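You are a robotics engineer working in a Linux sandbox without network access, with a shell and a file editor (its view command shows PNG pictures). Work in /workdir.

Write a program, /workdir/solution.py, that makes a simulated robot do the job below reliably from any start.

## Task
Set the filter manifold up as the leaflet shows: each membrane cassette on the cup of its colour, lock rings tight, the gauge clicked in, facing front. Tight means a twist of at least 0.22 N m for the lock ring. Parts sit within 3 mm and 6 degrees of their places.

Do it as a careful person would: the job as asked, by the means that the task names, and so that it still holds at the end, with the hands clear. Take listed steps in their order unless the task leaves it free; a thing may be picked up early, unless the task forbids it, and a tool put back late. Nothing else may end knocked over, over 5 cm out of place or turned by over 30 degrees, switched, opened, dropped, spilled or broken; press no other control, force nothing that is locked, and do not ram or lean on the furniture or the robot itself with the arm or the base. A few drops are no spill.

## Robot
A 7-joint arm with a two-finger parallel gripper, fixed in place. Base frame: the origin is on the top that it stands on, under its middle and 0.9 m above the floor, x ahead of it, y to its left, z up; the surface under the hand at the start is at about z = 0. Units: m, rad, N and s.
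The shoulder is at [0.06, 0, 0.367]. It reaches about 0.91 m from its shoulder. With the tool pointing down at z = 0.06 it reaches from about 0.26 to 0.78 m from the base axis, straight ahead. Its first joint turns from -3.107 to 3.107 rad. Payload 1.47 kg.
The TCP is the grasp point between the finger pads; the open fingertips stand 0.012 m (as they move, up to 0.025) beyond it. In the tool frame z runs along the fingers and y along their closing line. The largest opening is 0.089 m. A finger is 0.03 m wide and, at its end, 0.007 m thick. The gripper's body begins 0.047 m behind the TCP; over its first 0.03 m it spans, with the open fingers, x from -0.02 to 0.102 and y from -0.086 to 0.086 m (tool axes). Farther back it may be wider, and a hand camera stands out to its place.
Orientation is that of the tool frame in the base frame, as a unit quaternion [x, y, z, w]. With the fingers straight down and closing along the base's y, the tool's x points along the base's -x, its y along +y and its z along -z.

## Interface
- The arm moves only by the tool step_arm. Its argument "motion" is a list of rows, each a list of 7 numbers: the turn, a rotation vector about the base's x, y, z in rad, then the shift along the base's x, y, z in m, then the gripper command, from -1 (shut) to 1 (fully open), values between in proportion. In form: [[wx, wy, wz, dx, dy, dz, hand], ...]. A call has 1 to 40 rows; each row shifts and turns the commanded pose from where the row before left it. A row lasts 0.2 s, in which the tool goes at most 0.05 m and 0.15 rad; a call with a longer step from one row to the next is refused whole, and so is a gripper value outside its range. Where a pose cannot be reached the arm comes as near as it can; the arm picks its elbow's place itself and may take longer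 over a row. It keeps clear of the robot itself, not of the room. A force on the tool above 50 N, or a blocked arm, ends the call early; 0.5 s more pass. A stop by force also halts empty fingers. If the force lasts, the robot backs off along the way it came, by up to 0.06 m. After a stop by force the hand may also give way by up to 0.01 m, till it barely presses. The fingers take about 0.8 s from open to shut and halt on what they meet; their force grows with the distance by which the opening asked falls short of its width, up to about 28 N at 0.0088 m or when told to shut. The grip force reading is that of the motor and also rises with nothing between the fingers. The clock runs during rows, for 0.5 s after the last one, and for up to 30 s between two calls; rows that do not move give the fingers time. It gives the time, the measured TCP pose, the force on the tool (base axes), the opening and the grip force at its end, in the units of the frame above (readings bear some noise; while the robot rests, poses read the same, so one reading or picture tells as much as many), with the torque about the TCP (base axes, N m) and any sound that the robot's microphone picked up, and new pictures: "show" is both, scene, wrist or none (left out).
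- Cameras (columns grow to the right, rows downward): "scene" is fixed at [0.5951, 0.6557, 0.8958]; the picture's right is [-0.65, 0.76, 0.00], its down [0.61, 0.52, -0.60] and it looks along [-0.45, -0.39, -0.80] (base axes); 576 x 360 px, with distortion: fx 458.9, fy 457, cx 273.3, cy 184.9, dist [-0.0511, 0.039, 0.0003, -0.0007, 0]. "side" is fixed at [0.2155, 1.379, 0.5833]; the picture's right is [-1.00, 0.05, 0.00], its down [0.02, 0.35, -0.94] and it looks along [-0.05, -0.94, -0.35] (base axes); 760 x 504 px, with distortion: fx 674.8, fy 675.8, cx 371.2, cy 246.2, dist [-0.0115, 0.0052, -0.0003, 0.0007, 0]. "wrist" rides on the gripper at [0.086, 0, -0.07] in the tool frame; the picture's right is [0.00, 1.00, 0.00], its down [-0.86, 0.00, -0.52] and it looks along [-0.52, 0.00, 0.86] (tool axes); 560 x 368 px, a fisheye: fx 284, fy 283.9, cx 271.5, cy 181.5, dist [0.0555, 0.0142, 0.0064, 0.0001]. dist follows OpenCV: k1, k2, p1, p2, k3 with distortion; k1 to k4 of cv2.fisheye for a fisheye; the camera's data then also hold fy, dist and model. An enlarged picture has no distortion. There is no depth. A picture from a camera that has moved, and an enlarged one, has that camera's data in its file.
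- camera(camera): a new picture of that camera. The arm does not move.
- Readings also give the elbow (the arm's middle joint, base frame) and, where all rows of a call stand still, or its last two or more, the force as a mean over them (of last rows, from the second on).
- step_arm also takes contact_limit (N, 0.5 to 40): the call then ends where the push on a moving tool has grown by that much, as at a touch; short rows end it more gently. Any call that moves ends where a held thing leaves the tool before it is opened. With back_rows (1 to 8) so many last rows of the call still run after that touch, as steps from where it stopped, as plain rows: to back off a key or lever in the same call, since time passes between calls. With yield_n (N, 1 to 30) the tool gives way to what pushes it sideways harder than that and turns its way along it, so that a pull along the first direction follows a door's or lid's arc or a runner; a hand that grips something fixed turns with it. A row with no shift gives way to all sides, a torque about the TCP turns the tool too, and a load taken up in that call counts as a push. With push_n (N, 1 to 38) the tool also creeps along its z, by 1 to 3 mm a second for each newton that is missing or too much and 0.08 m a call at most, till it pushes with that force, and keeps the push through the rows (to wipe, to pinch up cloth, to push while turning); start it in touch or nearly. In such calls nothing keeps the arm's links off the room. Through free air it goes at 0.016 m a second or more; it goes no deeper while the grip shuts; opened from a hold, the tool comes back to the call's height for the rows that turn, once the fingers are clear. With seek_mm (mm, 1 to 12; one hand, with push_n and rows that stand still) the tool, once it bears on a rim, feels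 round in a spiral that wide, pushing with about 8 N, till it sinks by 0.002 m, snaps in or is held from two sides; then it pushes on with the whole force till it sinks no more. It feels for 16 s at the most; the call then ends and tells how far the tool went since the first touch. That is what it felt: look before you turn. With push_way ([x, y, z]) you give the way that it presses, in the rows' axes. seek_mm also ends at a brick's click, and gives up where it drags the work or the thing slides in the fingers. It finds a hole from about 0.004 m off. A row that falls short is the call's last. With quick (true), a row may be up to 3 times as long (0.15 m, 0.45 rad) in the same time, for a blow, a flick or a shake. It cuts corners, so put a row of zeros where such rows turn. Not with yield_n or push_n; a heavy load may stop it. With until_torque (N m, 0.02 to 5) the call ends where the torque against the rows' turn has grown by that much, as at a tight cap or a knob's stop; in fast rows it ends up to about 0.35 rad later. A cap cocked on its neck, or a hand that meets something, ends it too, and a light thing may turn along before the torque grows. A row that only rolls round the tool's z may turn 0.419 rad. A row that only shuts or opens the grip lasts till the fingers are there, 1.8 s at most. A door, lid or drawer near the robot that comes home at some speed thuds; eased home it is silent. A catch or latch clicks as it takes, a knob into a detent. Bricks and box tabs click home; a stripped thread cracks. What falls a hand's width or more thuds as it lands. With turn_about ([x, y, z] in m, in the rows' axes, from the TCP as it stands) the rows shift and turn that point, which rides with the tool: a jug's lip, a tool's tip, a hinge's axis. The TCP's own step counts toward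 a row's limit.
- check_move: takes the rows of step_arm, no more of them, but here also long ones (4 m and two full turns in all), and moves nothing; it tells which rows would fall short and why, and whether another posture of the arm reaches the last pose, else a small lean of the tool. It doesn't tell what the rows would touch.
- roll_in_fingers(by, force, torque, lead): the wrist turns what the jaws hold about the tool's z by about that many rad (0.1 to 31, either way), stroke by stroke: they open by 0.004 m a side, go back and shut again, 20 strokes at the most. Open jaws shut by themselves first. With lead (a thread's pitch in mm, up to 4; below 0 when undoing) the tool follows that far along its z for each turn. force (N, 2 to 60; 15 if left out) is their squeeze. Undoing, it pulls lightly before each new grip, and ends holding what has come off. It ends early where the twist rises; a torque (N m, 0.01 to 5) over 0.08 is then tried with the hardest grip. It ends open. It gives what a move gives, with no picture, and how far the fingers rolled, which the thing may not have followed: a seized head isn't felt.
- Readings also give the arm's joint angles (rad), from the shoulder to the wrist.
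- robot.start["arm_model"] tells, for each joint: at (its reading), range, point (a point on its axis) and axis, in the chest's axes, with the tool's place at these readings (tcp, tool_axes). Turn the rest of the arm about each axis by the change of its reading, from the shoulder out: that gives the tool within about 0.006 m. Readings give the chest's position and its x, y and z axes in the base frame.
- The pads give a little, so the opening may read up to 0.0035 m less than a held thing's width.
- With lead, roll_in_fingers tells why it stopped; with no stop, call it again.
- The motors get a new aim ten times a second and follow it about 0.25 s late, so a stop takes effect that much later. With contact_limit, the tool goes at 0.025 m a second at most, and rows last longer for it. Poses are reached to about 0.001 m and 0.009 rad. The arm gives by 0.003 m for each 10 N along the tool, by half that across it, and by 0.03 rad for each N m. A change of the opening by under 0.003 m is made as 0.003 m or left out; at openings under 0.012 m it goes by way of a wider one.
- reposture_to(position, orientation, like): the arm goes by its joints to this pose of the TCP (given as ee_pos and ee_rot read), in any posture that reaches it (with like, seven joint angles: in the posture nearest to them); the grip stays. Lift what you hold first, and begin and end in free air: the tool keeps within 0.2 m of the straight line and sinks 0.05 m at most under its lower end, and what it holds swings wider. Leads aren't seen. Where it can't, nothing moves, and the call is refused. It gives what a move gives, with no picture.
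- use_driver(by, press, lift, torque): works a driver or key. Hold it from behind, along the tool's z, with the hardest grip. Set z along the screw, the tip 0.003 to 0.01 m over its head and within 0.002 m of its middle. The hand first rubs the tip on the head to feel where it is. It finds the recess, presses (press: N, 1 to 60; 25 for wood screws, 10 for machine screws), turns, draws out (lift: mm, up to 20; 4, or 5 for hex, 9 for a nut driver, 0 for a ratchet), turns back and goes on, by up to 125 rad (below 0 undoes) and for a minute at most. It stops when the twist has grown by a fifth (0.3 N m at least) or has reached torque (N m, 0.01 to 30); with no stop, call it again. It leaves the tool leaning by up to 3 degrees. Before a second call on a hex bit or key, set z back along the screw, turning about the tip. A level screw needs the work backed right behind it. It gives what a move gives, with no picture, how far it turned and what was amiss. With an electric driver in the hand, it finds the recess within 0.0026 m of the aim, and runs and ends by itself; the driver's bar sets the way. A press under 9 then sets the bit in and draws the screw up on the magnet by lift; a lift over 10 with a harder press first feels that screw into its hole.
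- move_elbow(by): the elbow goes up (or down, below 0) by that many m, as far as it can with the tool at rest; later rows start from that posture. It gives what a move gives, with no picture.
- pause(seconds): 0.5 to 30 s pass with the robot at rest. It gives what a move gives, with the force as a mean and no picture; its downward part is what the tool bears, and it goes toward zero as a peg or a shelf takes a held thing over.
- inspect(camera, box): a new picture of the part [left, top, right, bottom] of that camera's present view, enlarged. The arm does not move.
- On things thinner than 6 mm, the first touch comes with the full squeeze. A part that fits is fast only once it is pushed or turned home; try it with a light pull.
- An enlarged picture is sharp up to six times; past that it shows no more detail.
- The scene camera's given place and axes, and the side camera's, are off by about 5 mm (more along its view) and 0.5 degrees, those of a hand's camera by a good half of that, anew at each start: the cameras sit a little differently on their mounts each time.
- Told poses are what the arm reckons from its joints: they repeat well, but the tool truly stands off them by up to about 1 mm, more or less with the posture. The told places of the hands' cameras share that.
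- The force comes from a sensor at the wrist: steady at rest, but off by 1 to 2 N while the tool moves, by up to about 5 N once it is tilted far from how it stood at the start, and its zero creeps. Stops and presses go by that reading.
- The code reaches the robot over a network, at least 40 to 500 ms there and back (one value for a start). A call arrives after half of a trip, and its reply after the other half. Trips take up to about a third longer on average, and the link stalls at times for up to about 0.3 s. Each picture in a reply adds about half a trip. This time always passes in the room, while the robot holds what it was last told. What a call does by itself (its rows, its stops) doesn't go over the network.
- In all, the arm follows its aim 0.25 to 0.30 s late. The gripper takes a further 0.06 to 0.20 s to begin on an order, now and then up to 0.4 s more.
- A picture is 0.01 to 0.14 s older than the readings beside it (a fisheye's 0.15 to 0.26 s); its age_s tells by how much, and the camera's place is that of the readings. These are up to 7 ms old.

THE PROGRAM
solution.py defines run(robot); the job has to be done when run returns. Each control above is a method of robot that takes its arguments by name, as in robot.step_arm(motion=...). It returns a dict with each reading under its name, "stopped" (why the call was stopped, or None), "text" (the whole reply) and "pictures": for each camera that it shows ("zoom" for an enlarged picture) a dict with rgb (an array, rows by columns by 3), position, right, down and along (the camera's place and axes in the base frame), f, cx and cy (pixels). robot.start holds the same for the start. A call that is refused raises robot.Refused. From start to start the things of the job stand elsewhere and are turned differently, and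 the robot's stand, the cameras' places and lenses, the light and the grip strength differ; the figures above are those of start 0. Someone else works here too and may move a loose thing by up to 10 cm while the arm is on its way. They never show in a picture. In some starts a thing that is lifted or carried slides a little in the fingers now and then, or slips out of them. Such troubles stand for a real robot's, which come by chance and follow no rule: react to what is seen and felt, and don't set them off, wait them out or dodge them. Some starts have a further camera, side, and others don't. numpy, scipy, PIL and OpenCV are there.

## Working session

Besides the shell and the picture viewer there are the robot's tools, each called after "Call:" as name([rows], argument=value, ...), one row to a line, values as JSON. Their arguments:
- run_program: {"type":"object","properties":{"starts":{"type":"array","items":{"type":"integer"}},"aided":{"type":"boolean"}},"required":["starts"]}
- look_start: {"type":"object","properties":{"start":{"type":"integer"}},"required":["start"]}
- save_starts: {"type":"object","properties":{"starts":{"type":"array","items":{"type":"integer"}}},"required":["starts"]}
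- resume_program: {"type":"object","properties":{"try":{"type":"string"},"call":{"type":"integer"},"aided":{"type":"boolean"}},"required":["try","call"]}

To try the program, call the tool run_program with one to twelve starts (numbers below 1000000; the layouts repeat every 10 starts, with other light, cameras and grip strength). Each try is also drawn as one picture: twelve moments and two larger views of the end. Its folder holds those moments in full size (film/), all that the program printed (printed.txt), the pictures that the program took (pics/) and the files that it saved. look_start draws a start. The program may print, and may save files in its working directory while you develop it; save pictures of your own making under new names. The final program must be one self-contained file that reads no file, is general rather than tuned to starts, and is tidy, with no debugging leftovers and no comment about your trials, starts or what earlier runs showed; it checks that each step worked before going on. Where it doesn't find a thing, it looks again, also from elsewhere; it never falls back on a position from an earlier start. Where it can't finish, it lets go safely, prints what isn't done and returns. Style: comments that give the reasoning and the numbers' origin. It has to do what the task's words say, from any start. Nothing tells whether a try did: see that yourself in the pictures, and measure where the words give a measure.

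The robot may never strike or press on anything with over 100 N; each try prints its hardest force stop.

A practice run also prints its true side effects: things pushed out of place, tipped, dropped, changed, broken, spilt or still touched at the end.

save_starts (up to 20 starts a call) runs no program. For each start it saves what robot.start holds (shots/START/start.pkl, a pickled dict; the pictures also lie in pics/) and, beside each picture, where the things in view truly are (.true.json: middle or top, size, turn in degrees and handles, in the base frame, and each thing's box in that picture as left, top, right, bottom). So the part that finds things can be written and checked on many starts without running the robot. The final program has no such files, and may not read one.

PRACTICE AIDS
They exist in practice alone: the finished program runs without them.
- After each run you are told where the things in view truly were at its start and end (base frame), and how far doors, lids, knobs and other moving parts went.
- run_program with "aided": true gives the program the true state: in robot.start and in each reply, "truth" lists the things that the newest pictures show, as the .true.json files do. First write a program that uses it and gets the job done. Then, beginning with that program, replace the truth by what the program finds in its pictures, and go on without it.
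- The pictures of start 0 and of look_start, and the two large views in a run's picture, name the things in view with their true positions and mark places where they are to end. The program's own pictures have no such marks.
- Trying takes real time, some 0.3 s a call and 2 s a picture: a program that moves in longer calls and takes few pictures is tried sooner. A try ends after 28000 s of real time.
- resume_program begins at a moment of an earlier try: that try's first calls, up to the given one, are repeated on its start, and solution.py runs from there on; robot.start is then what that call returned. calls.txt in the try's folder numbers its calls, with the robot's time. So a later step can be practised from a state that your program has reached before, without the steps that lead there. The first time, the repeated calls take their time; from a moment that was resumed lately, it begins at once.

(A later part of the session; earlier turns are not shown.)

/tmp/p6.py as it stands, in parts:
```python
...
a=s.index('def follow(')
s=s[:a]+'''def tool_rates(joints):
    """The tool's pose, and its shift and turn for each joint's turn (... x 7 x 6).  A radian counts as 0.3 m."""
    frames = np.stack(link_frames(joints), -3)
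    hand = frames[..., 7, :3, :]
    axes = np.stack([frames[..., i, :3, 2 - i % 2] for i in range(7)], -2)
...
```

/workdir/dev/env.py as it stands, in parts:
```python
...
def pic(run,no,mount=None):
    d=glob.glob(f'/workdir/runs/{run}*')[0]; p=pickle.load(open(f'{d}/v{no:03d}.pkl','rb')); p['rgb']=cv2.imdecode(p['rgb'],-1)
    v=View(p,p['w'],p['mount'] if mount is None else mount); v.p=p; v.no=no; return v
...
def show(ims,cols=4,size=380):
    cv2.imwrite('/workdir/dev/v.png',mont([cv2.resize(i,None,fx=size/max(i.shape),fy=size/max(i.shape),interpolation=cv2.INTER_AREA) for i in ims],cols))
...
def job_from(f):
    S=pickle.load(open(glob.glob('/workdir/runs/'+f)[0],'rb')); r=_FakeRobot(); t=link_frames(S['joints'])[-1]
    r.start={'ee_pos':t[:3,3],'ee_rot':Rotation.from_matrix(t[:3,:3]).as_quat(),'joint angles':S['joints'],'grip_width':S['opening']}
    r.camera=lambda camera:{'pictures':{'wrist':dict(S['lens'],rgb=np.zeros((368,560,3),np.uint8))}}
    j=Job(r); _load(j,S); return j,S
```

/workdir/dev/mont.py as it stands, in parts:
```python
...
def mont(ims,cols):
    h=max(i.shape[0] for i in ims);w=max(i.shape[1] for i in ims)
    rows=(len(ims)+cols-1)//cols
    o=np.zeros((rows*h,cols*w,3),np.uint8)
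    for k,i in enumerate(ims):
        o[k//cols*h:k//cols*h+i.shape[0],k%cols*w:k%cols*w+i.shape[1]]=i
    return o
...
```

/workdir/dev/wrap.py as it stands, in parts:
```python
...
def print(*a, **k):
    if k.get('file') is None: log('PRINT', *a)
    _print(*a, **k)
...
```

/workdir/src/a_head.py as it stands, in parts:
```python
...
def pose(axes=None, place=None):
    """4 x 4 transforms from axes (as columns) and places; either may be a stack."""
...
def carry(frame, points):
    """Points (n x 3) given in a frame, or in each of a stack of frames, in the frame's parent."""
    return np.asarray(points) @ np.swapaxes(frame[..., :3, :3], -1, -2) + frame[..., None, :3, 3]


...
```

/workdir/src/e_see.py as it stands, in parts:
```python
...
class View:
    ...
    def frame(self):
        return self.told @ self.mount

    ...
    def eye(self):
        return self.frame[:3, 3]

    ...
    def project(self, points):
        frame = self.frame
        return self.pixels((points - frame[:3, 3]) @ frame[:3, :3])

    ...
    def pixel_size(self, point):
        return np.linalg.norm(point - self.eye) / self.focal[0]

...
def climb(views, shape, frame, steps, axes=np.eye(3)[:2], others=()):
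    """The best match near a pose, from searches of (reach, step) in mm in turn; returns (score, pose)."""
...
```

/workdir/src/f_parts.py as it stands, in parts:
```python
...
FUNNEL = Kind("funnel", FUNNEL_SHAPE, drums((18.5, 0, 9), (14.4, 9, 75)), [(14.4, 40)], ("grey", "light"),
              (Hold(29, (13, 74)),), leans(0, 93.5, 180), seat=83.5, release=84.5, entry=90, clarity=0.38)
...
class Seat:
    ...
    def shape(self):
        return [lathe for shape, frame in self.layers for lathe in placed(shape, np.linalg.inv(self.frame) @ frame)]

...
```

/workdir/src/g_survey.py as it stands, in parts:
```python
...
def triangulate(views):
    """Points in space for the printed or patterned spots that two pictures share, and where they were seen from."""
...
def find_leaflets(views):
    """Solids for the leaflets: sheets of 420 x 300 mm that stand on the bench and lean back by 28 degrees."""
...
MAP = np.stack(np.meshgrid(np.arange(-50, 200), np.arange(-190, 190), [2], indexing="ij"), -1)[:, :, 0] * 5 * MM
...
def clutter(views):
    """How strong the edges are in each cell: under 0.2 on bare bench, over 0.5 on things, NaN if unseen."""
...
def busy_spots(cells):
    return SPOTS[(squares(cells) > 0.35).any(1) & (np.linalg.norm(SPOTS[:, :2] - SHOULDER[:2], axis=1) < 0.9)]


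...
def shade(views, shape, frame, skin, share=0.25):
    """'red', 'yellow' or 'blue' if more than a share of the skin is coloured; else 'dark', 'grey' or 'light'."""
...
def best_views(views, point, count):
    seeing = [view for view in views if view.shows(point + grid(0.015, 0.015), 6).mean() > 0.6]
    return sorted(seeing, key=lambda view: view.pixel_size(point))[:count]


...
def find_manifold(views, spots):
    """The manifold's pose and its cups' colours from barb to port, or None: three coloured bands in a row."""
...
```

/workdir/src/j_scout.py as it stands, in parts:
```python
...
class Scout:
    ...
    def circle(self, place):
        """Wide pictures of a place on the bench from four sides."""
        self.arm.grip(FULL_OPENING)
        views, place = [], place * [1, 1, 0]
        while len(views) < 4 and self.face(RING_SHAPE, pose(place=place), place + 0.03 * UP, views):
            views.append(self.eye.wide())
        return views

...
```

```bash
cd /workdir && cut -c1-230 runs/036_start42/log.txt | grep -v "fit locate\|fit confirm" | sed -n '1,400p' | awk 'NR<40 || NR>95'
```

```text
[48 63s] sweep 13 (2s)
[72 122s] calibrate 13 mount [-0.5 -1.8 -0.7] [5.3 2.4 1.2] places [[399.1, -124.4, 61.1], [481.6, -160.9, 61.0], [564.1, -197.4, 61.0], [611.8, -218.4, 45.9]] (0s)
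[72 122s] calibrate 13 mount [-0.5 -1.8 -1. ] [5.3 2.2 1. ] places [[398.9, -124.3, 61.2], [481.6, -160.9, 61.0], [564.2, -197.4, 61.0], [611.9, -218.4, 45.8]] (0s)
[72 122s] candidates cassette spots 182 [[316.0, 112.0, 6.0, 0], [201.0, -65.0, 6.0, 0], [201.0, 28.0, 6.0, 0]] (7s)
[75 158s] confirm cassette blue mid [317.8 112.3   5.5] tilt 0.0 cassette err [-0.2  0.3 -0.5] truetilt 0 (1s)
[78 162s] confirm cassette red mid [200.1 -66.9   5.5] tilt 0.0 cassette err [ 0.1  0.1 -0.5] truetilt 0 (1s)
[81 166s] confirm cassette yellow mid [200.6  26.8   5.4] tilt 0.1 cassette err [-0.4 -0.2 -0.6] truetilt 0 (1s)
[81 166s] candidates lock ring spots 182 [[688.0, -264.0, 16.0, 0], [727.0, -179.0, 16.0, 0], [835.0, -268.0, 16.0, 0], [563.0, -391.0, 16.0, 0], [711.0, -467.0, 16.0, 0]] (8s)
[85 181s] confirm lock ring grey mid [ 691.  -264.2   15.2] tilt 0.0 lock ring err [ 0.  -0.2 -0.8] truetilt 0 (0s)
[88 184s] confirm lock ring grey mid [ 728.6 -179.7   15.4] tilt 0.0 lock ring err [ 0.6 -0.7 -0.6] truetilt 0 (1s)
[91 188s] confirm lock ring grey mid [ 837.1 -268.8   15.3] tilt 0.0 lock ring err [ 0.1 -0.8 -0.7] truetilt 0 (0s)
[91 188s] candidates support spots 182 [[565.0, -393.0, 23.0, 0], [619.0, -420.0, 23.0, 0], [672.0, -447.0, 23.0, 0], [355.0, 32.0, 23.0, 0], [348.0, -144.0, 23.0, 0], [561.0, -242.0, 23.0, 0]] (7s)
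[94 199s] confirm support light mid [ 565.4 -394.    22.8] tilt 0.1 support err [-0.6 -0.  -0.2] truetilt 0 (0s)
[97 202s] confirm support light mid [ 619.2 -420.9   22.7] tilt 0.2 support err [-0.8 -0.9 -0.3] truetilt 0 (0s)
[100 206s] confirm support light mid [ 673.  -447.3   22.7] tilt 0.2 support err [ 0.  -0.3 -0.3] truetilt 0 (1s)
[100 206s] candidates gauge spots 182 [[723.0, -472.0, 40.0, 0], [639.0, -464.0, 40.0, 0], [655.0, -438.0, 40.0, 0], [753.0, -492.0, 40.0, 0]] (2s)
[106 221s] confirm gauge dark mid [ 726.8 -473.4   39.4] tilt 0.3 gauge err [-0.2 -0.4 -0.6] truetilt 0 (2s)
[106 221s] candidates funnel spots 182 [[195.0, 192.0, 38.0, 0], [355.0, 40.0, 38.0, 0], [658.0, -430.0, 38.0, 0], [717.0, -169.0, 38.0, 0], [-35.0, -195.0, 38.0, 0], [348.0, -144.0, 38.0, 0]] (8s)
[113 241s] confirm funnel light mid [195.2 191.5  37.5] tilt 0.2 funnel err [ 0.2  0.5 -0.5] truetilt 0 (1s)
[118 250s] confirm funnel light mid [355.7  38.9  37.5] tilt 0.2 funnel err [ 0.7 -0.1 -0.5] truetilt 0 (1s)
[123 258s] confirm None (1s)
[126 261s] confirm None (1s)
[131 270s] confirm None (1s)
[135 276s] confirm None (1s)
[135 276s] take_stock missing [0, 0, 1, 0, 0] leaflets 2 (44s)
[179 336s] sweep 13 (4s)
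[179 336s] candidates funnel spots 261 [[-149.0, -146.0, 38.0, 0], [16.0, 273.0, 38.0, 0], [656.0, -432.0, 38.0, 0], [356.0, -148.0, 38.0, 0]] (11s)
[182 360s] confirm None (1s)
[187 374s]    TRUTH four-ball pot leaflet [ 98. 635. 133.] tilt 0 yaw -45.0
[190 376s] confirm None (2s)
[200 398s] confirm None (2s)
[204 406s] confirm None (1s)
[204 406s] take_stock missing [0, 0, 1, 0, 0] leaflets 2 (18s)
[250 464s] sweep 14 (1s)
[250 464s] candidates funnel spots 368 [[145.0, 799.0, 38.0, 0], [-172.0, 582.0, 38.0, 0], [128.0, 517.0, 38.0, 0], [-115.0, -130.0, 38.0, 0]] (16s)
[250 464s] confirm None (0s)
[250 464s] confirm None (0s)
[257 503s] confirm None (1s)
[264 518s] confirm None (1s)
[372 693s]    locate_held [95] q 0.93 moved [ 0.1  0.1 -0.1] tilt 0.1 cassette err [ 0.  -0.3  0.4] truetilt 0 (0s)
[373 693s]    fit measure_seat/locate_seat [96] q 0.77 at [ 399.1 -124.6   49. ] tilt 0.0 support err [0.1 0.4 0. ] truetilt 0
[375 698s]    TRUTH blue membrane cassette [ 400. -123.   97.] tilt 0 yaw -121.0
[376 699s] go_in short -1.0 F [0.4, 0.7, -0.1] miss [0.1 0.9] (0s)
[378 702s]    TRUTH blue membrane cassette [ 399. -124.   85.] tilt 0 yaw -121.0
[382 706s]    fit look_on/locate_seated [97] q 0.93 at [ 398.9 -123.6   78.5] tilt 0.1 cassette err [-0.1  0.4 -1. ] truetilt 0
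[382 706s] look_on blue cassette sits True cassette blue mid [ 398.9 -123.6   84. ] tilt 0.1 cassette err [-0.1  0.4 -1. ] truetilt 0 local [-0.6  0.8 78.4] (0s)
[382 706s] === fit cassette yellow
[382 706s] transfer cassette lean 15 width 25 cost 0.9 seat (1s)
[386 717s] travel True dev 0.03 (0s)
[388 718s]    fit measure_part/locate [98] q 0.96 at [200.5  26.5  -0.2] tilt 0.0 cassette err [-0.5 -0.5 -0.7] truetilt 0
[391 726s] go_in short 0.2 F [0.3, 0.6, 0.1] miss [-0.   0.7] (0s)
[392 727s] squeeze w 0.0245 F [0.3, 0.8, 0.5] (0s)
[396 733s]    locate_held [99] q 0.96 moved [ 0.7 -0.7  0.1] tilt 0.2 cassette err [0.  0.2 0. ] truetilt 0 (1s)
[398 738s]    TRUTH yellow membrane cassette [460. 122. 403.] tilt 59 yaw -27.0
[400 748s]    TRUTH yellow membrane cassette [ 554. -175.  203.] tilt 12 yaw 68.0
[401 749s]    TRUTH yellow membrane cassette [ 494. -155.  146.] tilt 0 yaw 32.0
[401 749s] travel True dev 0.09 (0s)
[403 750s]    locate_held [100] q 0.98 moved [ 0.2  0.1 -0.3] tilt 0.3 cassette err [-0.6  0.   0.1] truetilt 0 (1s)
[404 750s]    fit measure_seat/locate_seat [101] q 0.76 at [ 481.4 -160.7   48.9] tilt 0.0 support err [-0.6  0.3 -0.1] truetilt 0
[406 755s]    TRUTH yellow membrane cassette [ 481. -160.   97.] tilt 0 yaw 32.0
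[407 757s] go_in short 0.3 F [0.8, 0.5, -0.3] miss [0. 0.] (0s)
[409 759s]    TRUTH yellow membrane cassette [ 481. -160.   85.] tilt 0 yaw 33.0
[413 764s]    fit look_on/locate_seated [102] q 0.95 at [ 481.  -160.1   78.5] tilt 0.5 cassette err [-0.  -0.1 -1. ] truetilt 0
[413 764s] look_on yellow cassette sits True cassette yellow mid [ 481.  -160.1   84. ] tilt 0.5 cassette err [-0.  -0.1 -1. ] truetilt 0 local [-0.6  0.4 78.5] (0s)
[413 764s] === fit cassette red
[413 764s] transfer cassette lean 15 width 25 cost 0.8 seat (1s)
[417 774s] travel True dev 0.02 (0s)
[419 775s]    fit measure_part/locate [103] q 0.95 at [200.5 -66.9  -0.1] tilt 0.1 cassette err [ 0.5  0.1 -0.6] truetilt 0
[422 782s] go_in short 1.1 F [0.7, 0.8, 0.2] miss [-0.2 -0.4] (0s)
[423 783s] squeeze w 0.0248 F [0.6, 0.7, 0.5] (0s)
[427 789s]    locate_held [104] q 0.96 moved [ 0.3  0.1 -0.4] tilt 0.6 cassette err [-0.   0.   0.4] truetilt 0 (1s)
[431 801s]    TRUTH red membrane cassette [ 589. -189.  151.] tilt 4 yaw -117.0
[432 802s] travel True dev 0.01 (0s)
[434 803s]    locate_held [105] q 0.95 moved [ 0.1 -0.2 -0.3] tilt 0.3 cassette err [0.4 0.7 0.9] truetilt 1 (1s)
[435 803s]    fit measure_seat/locate_seat [106] q 0.79 at [ 564.  -197.4   48.9] tilt 0.0 support err [ 0.   0.6 -0.1] truetilt 0
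[437 808s]    TRUTH red membrane cassette [ 564. -197.   98.] tilt 1 yaw -107.0
[438 810s] go_in short 0.9 F [0.2, 0.5, 0.3] miss [ 0.1 -0.6] (0s)
[440 813s]    TRUTH red membrane cassette [ 564. -198.   85.] tilt 0 yaw -104.0
[444 817s]    fit look_on/locate_seated [107] q 0.91 at [ 564.1 -197.4   79.1] tilt 0.1 cassette err [ 0.1  0.6 -0.4] truetilt 0
[444 817s] look_on red cassette sits True cassette red mid [ 564.1 -197.4   84.6] tilt 0.1 cassette err [ 0.1  0.6 -0.4] truetilt 0 local [ 0.   0.  79.1] (0s)
[444 817s] === fit funnel blue
[444 817s] transfer funnel lean 0 width 29 cost 0.7 seat (2s)
[447 825s] travel True dev 0.08 (0s)
[449 826s]    fit measure_part/locate [108] q 0.61 at [355.5  38.5  -0.2] tilt 0.1 funnel err [ 0.5 -0.5 -0.7] truetilt 0
[452 832s] go_in short 0.0 F [0.6, 0.6, 0.1] miss [0.7 0.6] (0s)
[453 833s] squeeze w 0.0285 F [0.3, 0.5, 0.6] (0s)
[457 838s]    locate_held [109] q 0.55 moved [ 0.2 -0.2  0.3] tilt 0.4 funnel err [0.1 0.1 0.4] truetilt 0 (1s)
[461 845s]    TRUTH filter funnel [ 400. -125.  182.] tilt 0 yaw -96.0
[461 845s] travel True dev 0.30 (0s)
[463 846s]    locate_held [110] q 0.63 moved [ 0.  -0.   0.1] tilt 0.3 funnel err [-0.6  0.2  0. ] truetilt 0 (1s)
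[464 846s]    fit measure_seat/locate_seat [111] q 0.95 at [ 398.9 -123.3   79.1] tilt 0.0 cassette err [-0.1  0.7 -0.4] truetilt 0
[467 854s] go_in short 0.5 F [-0.1, 0.4, 2.2] miss [ 1.  -0.4] (0s)
[469 856s]    TRUTH filter funnel [ 400. -123.  121.] tilt 0 yaw -96.0
[473 861s]    fit look_on/locate_seated [112] q 0.65 at [ 400.1 -123.5   82.4] tilt 0.3 funnel err [ 0.2 -0.6 -1.1] truetilt 0
[473 861s] look_on blue funnel sits True funnel light mid [ 400.2 -123.6  119.9] tilt 0.3 funnel err [ 0.2 -0.6 -1.1] truetilt 0 local [ 1.2  0.4 82.3] (1s)
[473 861s] === fit funnel yellow
[473 861s] transfer funnel lean 15 width 29 cost 0.4 seat (7s)
[476 874s] travel True dev 0.02 (0s)
[478 875s]    fit measure_part/locate [113] q 0.61 at [194.8 190.8  -0.3] tilt 0.2 funnel err [-0.2 -0.1 -0.8] truetilt 0
[481 880s] go_in short 0.3 F [1.0, 0.5, 0.0] miss [0.2 0.1] (0s)
[482 882s] squeeze w 0.0285 F [1.0, 0.3, -0.1] (0s)
[486 886s]    locate_held [114] q 0.36 moved [ 0.4 -0.1  0. ] tilt 0.1 funnel err [-0.2  0.1  0.1] truetilt 0 (1s)
[488 892s]    TRUTH filter funnel [206. 189. 316.] tilt 0 yaw -49.0
[490 898s]    TRUTH filter funnel [ 489. -171.  180.] tilt 0 yaw -103.0
[490 898s] travel True dev 0.06 (1s)
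[492 899s]    locate_held [115] q 0.41 moved [ 0.  -0.1 -0.1] tilt 0.2 funnel err [ 0.1  0.3 -0.5] truetilt 0 (1s)
[493 899s]    fit measure_seat/locate_seat [116] q 0.87 at [ 481.2 -160.1   79.1] tilt 0.0 cassette err [ 0.2 -0.1 -0.4] truetilt 0
[495 904s]    TRUTH filter funnel [ 481. -160.  137.] tilt 0 yaw -102.0
[496 906s] go_in short 0.4 F [0.4, 0.7, 0.9] miss [ 0.8 -1. ] (0s)
[498 908s]    TRUTH filter funnel [ 482. -161.  121.] tilt 0 yaw -102.0
[502 913s]    fit look_on/locate_seated [117] q 0.52 at [ 482.1 -161.4   82.9] tilt 0.2 funnel err [ 0.2 -0.4 -0.6] truetilt 0
[502 913s] look_on yellow funnel sits True funnel light mid [ 482.2 -161.4  120.4] tilt 0.2 funnel err [ 0.2 -0.4 -0.6] truetilt 0 local [ 1.4 -0.8 82.8] (1s)
[502 913s] === fit funnel red
[502 913s] PRINT funnel (red): the part has not been found
[502 913s] === regain [ 490.7 -172.6  214.8]
[505 919s]    fit measure_seat/locate_seat [118] q 0.54 at [ 398.9 -124.4    0.2] tilt 0.0 
[506 919s]    fit look_on/locate_seated [119] q 0.70 at [ 399.9 -123.3   83.3] tilt 0.4 funnel err [-0.  -0.6 -0.2] truetilt 0
[506 919s] look_on blue funnel sits True funnel light mid [ 400.  -123.6  120.8] tilt 0.4 funnel err [-0.  -0.6 -0.2] truetilt 0 local [ 0.4  1.4 83.2] (0s)
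[509 924s]    fit measure_seat/locate_seat [120] q 0.57 at [ 481.2 -160.6    0. ] tilt 0.0 
[510 924s]    fit look_on/locate_seated [121] q 0.62 at [ 481.6 -160.6   84.2] tilt 0.3 funnel err [-0.4  0.6  0.7] truetilt 0
[510 924s] look_on yellow funnel sits True funnel light mid [ 481.6 -160.4  121.7] tilt 0.3 funnel err [-0.4  0.6  0.7] truetilt 0 local [ 0.4  0.2 84.2] (1s)
[513 930s]    fit measure_seat/locate_seat [122] q 0.93 at [ 563.9 -197.9   78.9] tilt 0.0 cassette err [-0.1  0.1 -0.6] truetilt 0
[514 930s]    fit look_on/locate_seated [123] q 0.95 at [ 563.9 -197.9   79. ] tilt 0.3 cassette err [-0.   0.1 -0.5] truetilt 0
[514 930s] look_on red cassette sits True cassette red mid [ 564.  -197.9   84.5] tilt 0.3 cassette err [-0.   0.1 -0.5] truetilt 0 local [ 0.  0. 79.] (0s)
[530 962s] circle [ 490.7 -172.6  214.8] views [124, 125, 126, 127] (3s)
[530 962s] candidates funnel spots 124 [[799.0, -532.0, 17.0, 94], [761.0, -505.0, 17.0, 94], [807.0, -536.0, 17.0, 94], [765.0, -509.0, 17.0, 94]] (38s)
[530 962s] confirm None (0s)
[537 1010s]    locate_fallen [128, 129] q 0.08 at [ 768.5 -451.7   18.5] tilt 94.1 funnel err [ 273.1 -325.6 -105.1] truetilt 0 (5s)
[537 1010s]    fit g/locate_askew [128, 129] q 0.15 at [ 736.4 -487.7   34.7] tilt 152.2 funnel err [ 271.7 -329.1 -119.4] truetilt 0
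[537 1010s]    fit g/locate_askew [128, 129] q 0.07 at [ 736.8 -488.    35.1] tilt 133.2 funnel err [ 281.5 -332.9 -111.5] truetilt 0
[537 1010s]    fit g/locate_askew [128, 129] q 0.10 at [ 737.8 -486.6   32.6] tilt 146.8 funnel err [ 275.4 -331.8 -119.8] truetilt 0
[537 1010s]    fit g/locate_askew [128, 129] q 0.13 at [ 733.3 -484.    40. ] tilt 134.0 funnel err [ 277.  -331.4 -107. ] truetilt 0
[537 1010s]    fit g/locate_askew [128, 129] q 0.13 at [ 724.5 -476.6   53.4] tilt 138.9 funnel err [ 262.5 -330.1  -95.9] truetilt 0
[537 1010s]    fit g/locate_askew [128, 129] q 0.11 at [ 734.1 -484.8   38.8] tilt 135.3 funnel err [ 277.3 -331.7 -108.8] truetilt 0
[537 1010s]    fit g/locate_askew [128, 129] q 0.12 at [ 773.3 -500.    -8.4] tilt 38.9 funnel err [ 269.2 -331.  -100.2] truetilt 0
[537 1010s]    fit g/locate_askew [128, 129] q 0.11 at [ 734.1 -485.2   37.9] tilt 132.8 funnel err [ 263.8 -349.1 -108.6] truetilt 0
[537 1010s]    locate_askew [128, 129] q 0.15 at [ 736.4 -487.7   34.7] tilt 152.2 funnel err [ 271.7 -329.1 -119.4] truetilt 0 (29s)
[537 1010s] confirm None (36s)
[537 1010s] take_stock missing [0, 0, 1, 0, 0] leaflets 2 (74s)
[581 1099s] sweep 13 (5s)
[581 1099s] candidates funnel spots 223 [[201.0, 799.0, 17.0, 94], [5.0, 666.0, 17.0, 94], [-29.0, 652.0, 17.0, 94], [242.0, -806.0, 17.0, 94]] (107s)
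[581 1099s] confirm None (0s)
[581 1099s] confirm None (0s)
[581 1099s] confirm None (0s)
[581 1099s] confirm None (0s)
[581 1099s] take_stock missing [0, 0, 1, 0, 0] leaflets 2 (107s)
[596 1157s] circle [ 481.2 -160.6    0. ] views [143, 144, 145, 146] (3s)
[596 1157s] candidates funnel spots 221 [[-113.0, 805.0, 17.0, 94], [112.0, 866.0, 17.0, 94], [109.0, 858.0, 17.0, 94], [-57.0, 889.0, 17.0, 94]] (104s)
[596 1157s] confirm None (0s)
[596 1157s] confirm None (0s)
[596 1157s] confirm None (0s)
[596 1157s] take_stock missing [0, 0, 1, 0, 0] leaflets 2 (104s)
[599 1191s]    fit look_on/locate_seated [147] q 0.11 at [ 565.5 -195.5   81. ] tilt 0.8 funnel err [ 83.6 -34.   -2.5] truetilt 0
[602 1197s]    fit look_on/locate_seated [147, 148] q 0.09 at [ 565.4 -196.1   80.7] tilt 0.7 funnel err [ 83.7 -34.7  -2.8] truetilt 0
[605 1203s]    fit look_on/locate_seated [147, 148, 149] q 0.05 at [ 564.8 -197.3   80. ] tilt 0.3 funnel err [ 82.7 -36.2  -3.5] truetilt 0
[605 1203s]    fit g/locate_askew [147, 148, 149] q 0.12 at [ 562.9 -199.4   70.2] tilt 33.8 funnel err [ 98.2 -26.7 -19.6] truetilt 0
[605 1203s]    fit g/locate_askew [147, 148, 149] q 0.11 at [ 562.4 -198.5   70.7] tilt 34.4 funnel err [ 98.8 -27.  -19.4] truetilt 0
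[605 1203s]    fit g/locate_askew [147, 148, 149] q 0.10 at [ 564.4 -197.6   65.6] tilt 11.9 funnel err [ 79.  -29.6 -18.7] truetilt 0
[605 1203s]    fit g/locate_askew [147, 148, 149] q 0.12 at [ 565.5 -195.9   64.9] tilt 1.5 funnel err [ 83.3 -33.9 -18.6] truetilt 0
[605 1203s]    fit g/locate_askew [147, 148, 149] q 0.16 at [ 563.2 -199.8   70.8] tilt 31.7 funnel err [ 72.3 -21.2 -18.3] truetilt 0
[605 1203s]    fit g/locate_askew [147, 148, 149] q 0.08 at [ 563.7 -197.1   65.4] tilt 6.5 funnel err [ 81.5 -31.9 -18.4] truetilt 0
[605 1203s]    fit g/locate_askew [147, 148, 149] q 0.18 at [ 563.7 -199.6   69.3] tilt 29.8 funnel err [ 73.3 -21.9 -19.2] truetilt 0
[605 1203s]    fit g/locate_askew [147, 148, 149] q 0.16 at [ 562.4 -197.8   70.9] tilt 31.5 funnel err [ 96.6 -25.8 -18.1] truetilt 0
[605 1203s]    locate_askew [147, 148, 149] q 0.18 at [ 563.7 -199.6   69.3] tilt 29.8 funnel err [ 73.3 -21.9 -19.2] truetilt 0 (76s)
[605 1203s] look_on red funnel sits False None local 0 (82s)
[652 1293s] sweep 14 (2s)
[652 1293s] candidates funnel spots 362 [[16.0, 646.0, 17.0, 94], [163.0, 710.0, 17.0, 94], [-57.0, -128.0, 17.0, 94], [-141.0, -110.0, 17.0, 94]] (142s)
[652 1293s] confirm None (0s)
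[652 1293s] confirm None (0s)
[658 1334s]    locate_fallen [164, 165] q 0.15 at [ -48.9 -141.6   18.7] tilt 93.5 funnel err [-376.2 -300.1  -21.5] truetilt 0 (4s)
[658 1334s] confirm None (6s)
[667 1353s]    locate_fallen [166, 167] q 0.10 at [-159.4  -66.    18.7] tilt 93.2 funnel err [-433.7 -277.3  -21.4] truetilt 0 (4s)
[667 1353s] confirm None (6s)
[667 1353s] take_stock missing [0, 0, 1, 0, 0] leaflets 2 (153s)
[667 1353s] === fit funnel red
[667 1353s] PRINT funnel (red): the part has not been found
[667 1353s] === regain [-170.1  -60.5  171.7]
[689 1399s] circle [-170.1  -60.5  171.7] views [168, 169, 170, 171] (7s)
[689 1399s] candidates funnel spots 127 [[-174.0, 589.0, 17.0, 94], [-174.0, 570.0, 17.0, 94], [-125.0, 408.0, 17.0, 94], [116.0, 704.0, 17.0, 94]] (22s)
[689 1399s] confirm None (0s)
[689 1399s] confirm None (0s)
[702 1452s]    locate_fallen [172, 173] q 0.06 at [-132.5  388.1   19.4] tilt 92.9 funnel err [-447.4  237.3  -20.5] truetilt 0 (3s)
[702 1452s] confirm None (8s)
[702 1452s] confirm None (0s)
[702 1452s] take_stock missing [0, 0, 1, 0, 0] leaflets 2 (30s)
[703 1458s] sweep 0 (4s)
[703 1458s] candidates funnel spots 136 [[122.0, 736.0, 17.0, 94], [106.0, 740.0, 17.0, 94], [-82.0, 702.0, 17.0, 94], [-157.0, 533.0, 17.0, 94]] (21s)
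[703 1458s] confirm None (0s)
[703 1458s] confirm None (0s)
[703 1458s] confirm None (0s)
[710 1494s]    locate_fallen [174, 175] q 0.03 at [-172.   513.2   75.5] tilt 179.4 funnel err [-473.9  326.8   -0. ] truetilt 0 (3s)
[710 1494s] confirm None (5s)
[710 1494s] take_stock missing [0, 0, 1, 0, 0] leaflets 2 (26s)
[731 1539s] circle [ 481.2 -160.6    0. ] views [176, 177, 178, 179] (5s)
[731 1539s] candidates funnel spots 238 [[799.0, -550.0, 17.0, 94], [-176.0, 555.0, 17.0, 94], [805.0, -556.0, 17.0, 94]] (39s)
[731 1539s] confirm None (0s)
[740 1582s]    locate_fallen [180, 181] q 0.14 at [-153.7  529.3   18.9] tilt 94.3 funnel err [-467.6  378.8  -21.9] truetilt 0 (4s)
[740 1582s]    fit g/locate_askew [180, 181] q 0.43 at [-156.1  548.2   53.2] tilt 130.8 funnel err [-473.1  386.2   -9.3] truetilt 0
[740 1582s]    fit g/locate_askew [180, 181] q 0.20 at [-155.2  551.6   51.8] tilt 145.2 funnel err [-468.7  383.7  -16.9] truetilt 0
[740 1582s]    fit g/locate_askew [180, 181] q 0.25 at [-153.3  549.4   55.2] tilt 143.4 funnel err [-467.9  381.9  -12.9] truetilt 0
[740 1582s]    fit g/locate_askew [180, 181] q 0.21 at [-154.9  551.1   52.1] tilt 141.1 funnel err [-468.   385.9  -15.1] truetilt 0
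[740 1582s]    fit g/locate_askew [180, 181] q 0.45 at [-180.2  587.7    0.3] tilt 41.2 funnel err [-469.7  380.5   -9.5] truetilt 0
[740 1582s]    fit g/locate_askew [180, 181] q 0.43 at [-156.1  548.2   53.4] tilt 130.9 funnel err [-473.2  386.2   -9.1] truetilt 0
[740 1582s]    fit g/locate_askew [180, 181] q 0.52 at [-156.4  547.3   54.3] tilt 133.5 funnel err [-470.6  385.6   -9.5] truetilt 0
[740 1582s]    fit g/locate_askew [180, 181] q 0.26 at [-156.5  554.7   49.5] tilt 143.6 funnel err [-471.3  386.9  -18.7] truetilt 0
[740 1582s]    locate_askew [180, 181] q 0.45 at [-180.2  587.7    0.3] tilt 41.2 funnel err [-469.7  380.5   -9.5] truetilt 0 (23s)
[740 1582s] confirm funnel dark mid [-167.7  566.5   28.5] tilt 41.2 funnel err [-469.7  380.5   -9.5] truetilt 0 (28s)
[740 1582s] take_stock missing [0, 0, 0, 0, 0] leaflets 2 (68s)
[740 1582s] === fit funnel red
[740 1582s] transfer funnel lean 0 width 29 cost 0.7 seat (1s)
[742 1614s] travel True dev 0.04 (0s)
[744 1615s]    fit measure_part/locate [182] q 0.11 at [-187.5  593.5    0.5] tilt 41.4 funnel err [-480.4  384.4   -9.4] truetilt 0
[744 1615s] PRINT funnel (red): the part is not seen where it was
[744 1615s] === regain [-148.3  534.1  120. ]
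[758 1636s] circle [-148.3  534.1  120. ] views [183, 184, 185, 186] (1s)
[758 1636s] candidates funnel spots 50 [[-174.0, 588.0, 38.0, 0], [-27.0, 188.0, 17.0, 94], [-59.0, 664.0, 38.0, 180], [-37.0, 234.0, 17.0, 94]] (13s)
[764 1661s]    locate_fallen [187, 188] q 0.15 at [-167.3  589.3   75. ] tilt 179.9 funnel err [-469.3  403.2   -0.5] truetilt 0 (3s)
[764 1661s]    fit g/locate_askew [187, 188] q 0.16 at [-203.4  571.6   47.7] tilt 136.1 funnel err [-482.4  397.7  -17.3] truetilt 0
[764 1661s]    fit g/locate_askew [187, 188] q 0.18 at [-208.5  568.6   54.1] tilt 135.8 funnel err [-487.7  395.5  -10.8] truetilt 0
[764 1661s]    fit g/locate_askew [187, 188] q 0.14 at [-204.7  574.2   50.7] tilt 138.8 funnel err [-483.5  396.7  -15.5] truetilt 0
[764 1661s]    fit g/locate_askew [187, 188] q 0.24 at [-173.2  591.7   -9.8] tilt 32.4 funnel err [-491.7  394.2  -16.1] truetilt 0
[764 1661s]    fit g/locate_askew [187, 188] q 0.22 at [-170.7  588.5  -12.1] tilt 31.5 funnel err [-490.3  393.7  -18.1] truetilt 0
[764 1661s]    fit g/locate_askew [187, 188] q 0.14 at [-169.8  590.6  -10.3] tilt 26.1 funnel err [-486.2  396.3  -14.6] truetilt 0
[764 1661s]    fit g/locate_askew [187, 188] q 0.17 at [-208.2  569.    54.6] tilt 138.8 funnel err [-488.6  395.   -11.6] truetilt 0
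[764 1661s]    fit g/locate_askew [187, 188] q 0.13 at [-203.   568.    55.3] tilt 150.5 funnel err [-490.6  393.5  -15.3] truetilt 0
[764 1661s]    locate_askew [187, 188] q 0.17 at [-208.2  569.    54.6] tilt 138.8 funnel err [-488.6  395.   -11.6] truetilt 0 (25s)
[764 1661s] confirm None (29s)
[773 1705s]    locate_fallen [189, 190] q 0.02 at [ -5.4 199.4  19.2] tilt 94.1 funnel err [-340.    -5.   -21.4] truetilt 0 (4s)
[773 1705s]    fit g/locate_askew [189, 190] q 0.05 at [ -1.8 188.6  43.6] tilt 118.7 funnel err [-335.7   -5.5  -12.4] truetilt 0
[773 1705s]    fit g/locate_askew [189, 190] q 0.06 at [ -3.1 184.   33.5] tilt 116.9 funnel err [-337.3  -10.9  -21.4] truetilt 0
[773 1705s]    fit g/locate_askew [189, 190] q 0.04 at [ -2.6 182.8  32.4] tilt 154.6 funnel err [-316.7  -13.9  -39.5] truetilt 0
[773 1705s]    fit g/locate_askew [189, 190] q 0.02 at [ -3.  180.7  37.5] tilt 118.8 funnel err [-337.7   -8.8  -18.6] truetilt 0
[773 1705s]    fit g/locate_askew [189, 190] q 0.04 at [-13.7 182.   43.1] tilt 124.8 funnel err [-346.2   -7.7  -16.3] truetilt 0
[773 1705s]    fit g/locate_askew [189, 190] q 0.03 at [ -2.7 175.2  28. ] tilt 113.2 funnel err [-339.   -13.9  -24.8] truetilt 0
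[773 1705s]    fit g/locate_askew [189, 190] q 0.04 at [-15.6 187.2  51.2] tilt 131.6 funnel err [-344.6   -6.6  -11.7] truetilt 0
[773 1705s]    fit g/locate_askew [189, 190] q 0.04 at [-55.4 195.   58.7] tilt 144.8 funnel err [-337.5    0.5  -10. ] truetilt 0
[773 1705s]    locate_askew [189, 190] q 0.05 at [ -1.8 188.6  43.6] tilt 118.7 funnel err [-335.7   -5.5  -12.4] truetilt 0 (21s)
[773 1705s] confirm None (26s)
[784 1750s]    locate_fallen [191, 192] q 0.16 at [-80.1 700.8  19. ] tilt 92.8 funnel err [-355.2  488.7  -20.9] truetilt 0 (4s)
[784 1750s] confirm None (6s)
[795 1773s]    locate_fallen [193, 194] q 0.05 at [-35.1 287.2  19.1] tilt 93.2 funnel err [-326.7   65.3  -20.9] truetilt 0 (5s)
[795 1773s] confirm None (9s)
[795 1773s] take_stock missing [0, 0, 1, 0, 0] leaflets 2 (83s)
[796 1773s] Traceback (most recent call last):
  File "solution.py", line 2323, in run
    try: (globals().get('experiment') or _run)(_Proxy(robot))
         ~~~~~~~~~~~~~~~~~~~~~~~~~~~~~~~~~~~~~^^^^^^^^^^^^^^^
  File "solution.py", line 2217, in run
    job.work()
    ~~~~~~~~^^
  File "solution.py", line 2185, in work
    self.regain(place, kind, seat)
    ~~~~~~~~~~~^^^^^^^^^^^^^^^^^^^
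  File "solution.py", line 2347, in _regain2
    log('=== regain', place * 1000); pickle.dump(dict(_state(s), place=place), open(f"r{_G['n']:04d}.pkl", 'wb')); return _regain(s, place, kind, seat)
                                                                                                                          ~~~~~~~^^^^^^^^^^^^^^^^^^^^^^
  File "solution.py", line 2175, in regain
    self.scout.search(place)
    ~~~~~~~~~~~~~~~~~^^^^^^^
  File "solution.py", line 1759, in search
    views += look(where)
             ~~~~^^^^^^^
  File "solution.py", line 2293, in g
    t = time.process_time(); r = f(s, *a, **k)
                                 ~^^^^^^^^^^^^
  File "solution.py", line 1635, in sweep
    self.arm.grip(FULL_OPENING)
    ~~~~~~~~~~~~~^^^^^^^^^^^^^^
  File "solution.py", line 438, in grip
    self.move(self.aim)
    ~~~~~~~~~^^^^^^^^^^
  File "solution.py", line 434, in move
    return all(self.note(self.robot.step_arm(motion=rows[i:i + 40], **limits)) for i in range(0, len(rows), 40))
  File "solution.py", line 434, in <genexpr>
    return all(self.note(self.robot.step_arm(motion=rows[i:i + 40], **limits)) for i in range(0, len(rows), 40))
                         ~~~~~~~~~~~~~~~~~~~^^^^^^^^^^^^^^^^^^^^^^^^^^^^^^^^^
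  File "solution.py", line 2246, in call
    if time.process_time() > _G.get('cpu', 1200) or _G['n'] > _G.get('calls', 1800) or time.time() - _T0 > 6000: raise RuntimeError('practice limit')
                                                                                                                 ^^^^^^^^^^^^^^^^^^^^^^^^^^^^^^^^^^^^
RuntimeError: practice limit

[796 1773s] cpu 1200.589239214 real 4708.638819217682
```

```bash
cd /workdir && cat > /tmp/t.py <<'E'
exec(open('/workdir/dev/env.py').read())
import resource
def rss(): return resource.getrusage(resource.RUSAGE_SELF).ru_maxrss//1024
print('base',rss())
j,S=job_from('036_start42/s0'+sorted(glob.glob('/workdir/runs/036_start42/s0*'))[0][-7:])
for s in j.bench.leaflets: print(s.frame[:3,3],s.half,np.degrees(np.arctan2(s.frame[1,0],s.frame[0,0])))
V=[pic('036_start42',n,j.eye.mount) for n in range(1,14)]
for v in V: v.screens=j.bench.screens
print('views',rss()); L_=find_leaflets(V); print('leaflets',rss()); c=clutter(V); print('clutter',rss()); find_manifold(V,busy_spots(c)); print('manifold',rss())
p=np.array([.302,.186,.038])
ims=[]
for v in best_views(V,p,6):
    u=v.project(p); print(v.no,u,v.pixel_size(p)*1e3, climb([v],FUNNEL.rough,pose(place=p*[1,1,0]),[(6,2)])[0], shade([v],FUNNEL.shape,pose(place=p*[1,1,0]),FUNNEL.skin,.4))
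    x,y=np.clip(u.astype(int),50,[510,318]); ims.append(v.rgb[y-50:y+50,x-50:x+50,::-1].copy())
print('busy',np.linalg.norm(busy_spots(c)-p*[1,1,0],axis=1).min(), np.nanmax(c[np.linalg.norm(MAP-p*[1,1,0],axis=-1)<.05]))
m=cv2.cvtColor(np.uint8(np.nan_to_num(c)*255),cv2.COLOR_GRAY2BGR); cv2.circle(m,(int(.186/.005+190),int(.302/.005+50)),6,(0,0,255),1)
ims=[cv2.resize(i,(380,380),interpolation=cv2.INTER_CUBIC) for i in ims]+[m]
show(ims)
E
python /tmp/t.py
```

```text
base 104
[0.6404 0.127  0.109 ] (np.float64(0.2250541976352755), np.float64(0.05), np.float64(0.15)) -37.50000000000002
[0.3002 0.3941 0.109 ] (np.float64(0.23502915282472517), np.float64(0.05), np.float64(0.15)) -66.00000000000003
views 111
leaflets 164
clutter 172
manifold 404
busy 0.06672705598181289 0.27265011921769844
```

View /workdir/dev/v.png

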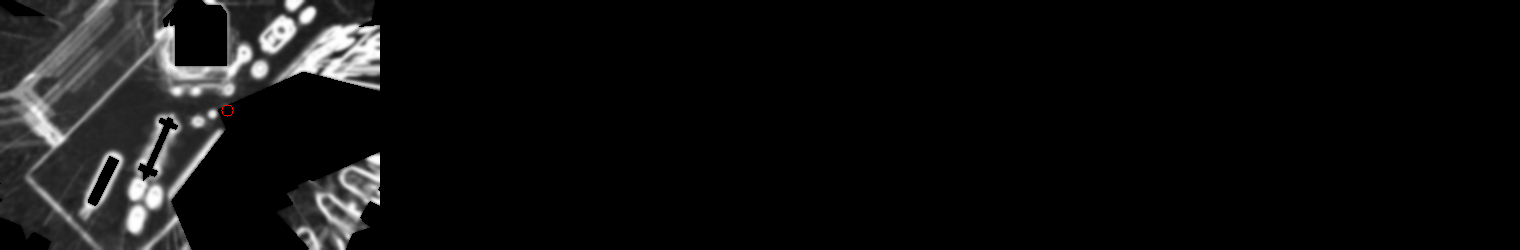

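```bash
cd /workdir && cat > /tmp/t.py <<'E'
exec(open('/workdir/dev/env.py').read())
V=[pic('036_start42',n,pose()) for n in range(1,14)]
P,E=triangulate(V); k=(P[:,2]>.03)&(P[:,2]<.28); P=P[k]
im=np.full((760,760,3),255,np.uint8)
def px(p): return (int(380-p[1]*420),int(600-p[0]*600*.7))
for p in P: cv2.circle(im,px(p),1,tuple(int(a) for a in cv2.applyColorMap(np.uint8([[p[2]/.28*255]]),cv2.COLORMAP_JET)[0,0]),-1)
for s in find_leaflets(V):
    c=carry(s.frame,np.array([[-1,-1,-1],[1,-1,-1],[1,-1,1],[-1,-1,1]])*s.half); cv2.polylines(im,[np.array([px(p) for p in c])],True,(0,0,0))
for v in V: cv2.circle(im,px(v.eye),4,(0,0,0),1)
cv2.imwrite('/tmp/a.png',im)
m=mont([cv2.resize(v.rgb[...,::-1],None,fx=.55,fy=.55) for v in V],4)
H=max(760,m.shape[0]); out=np.zeros((H,760+m.shape[1],3),np.uint8); out[:760,:760]=im; out[:m.shape[0],760:]=m
cv2.imwrite('/workdir/dev/v.png',out)
E
python /tmp/t.py
```

```text
(no output)
```

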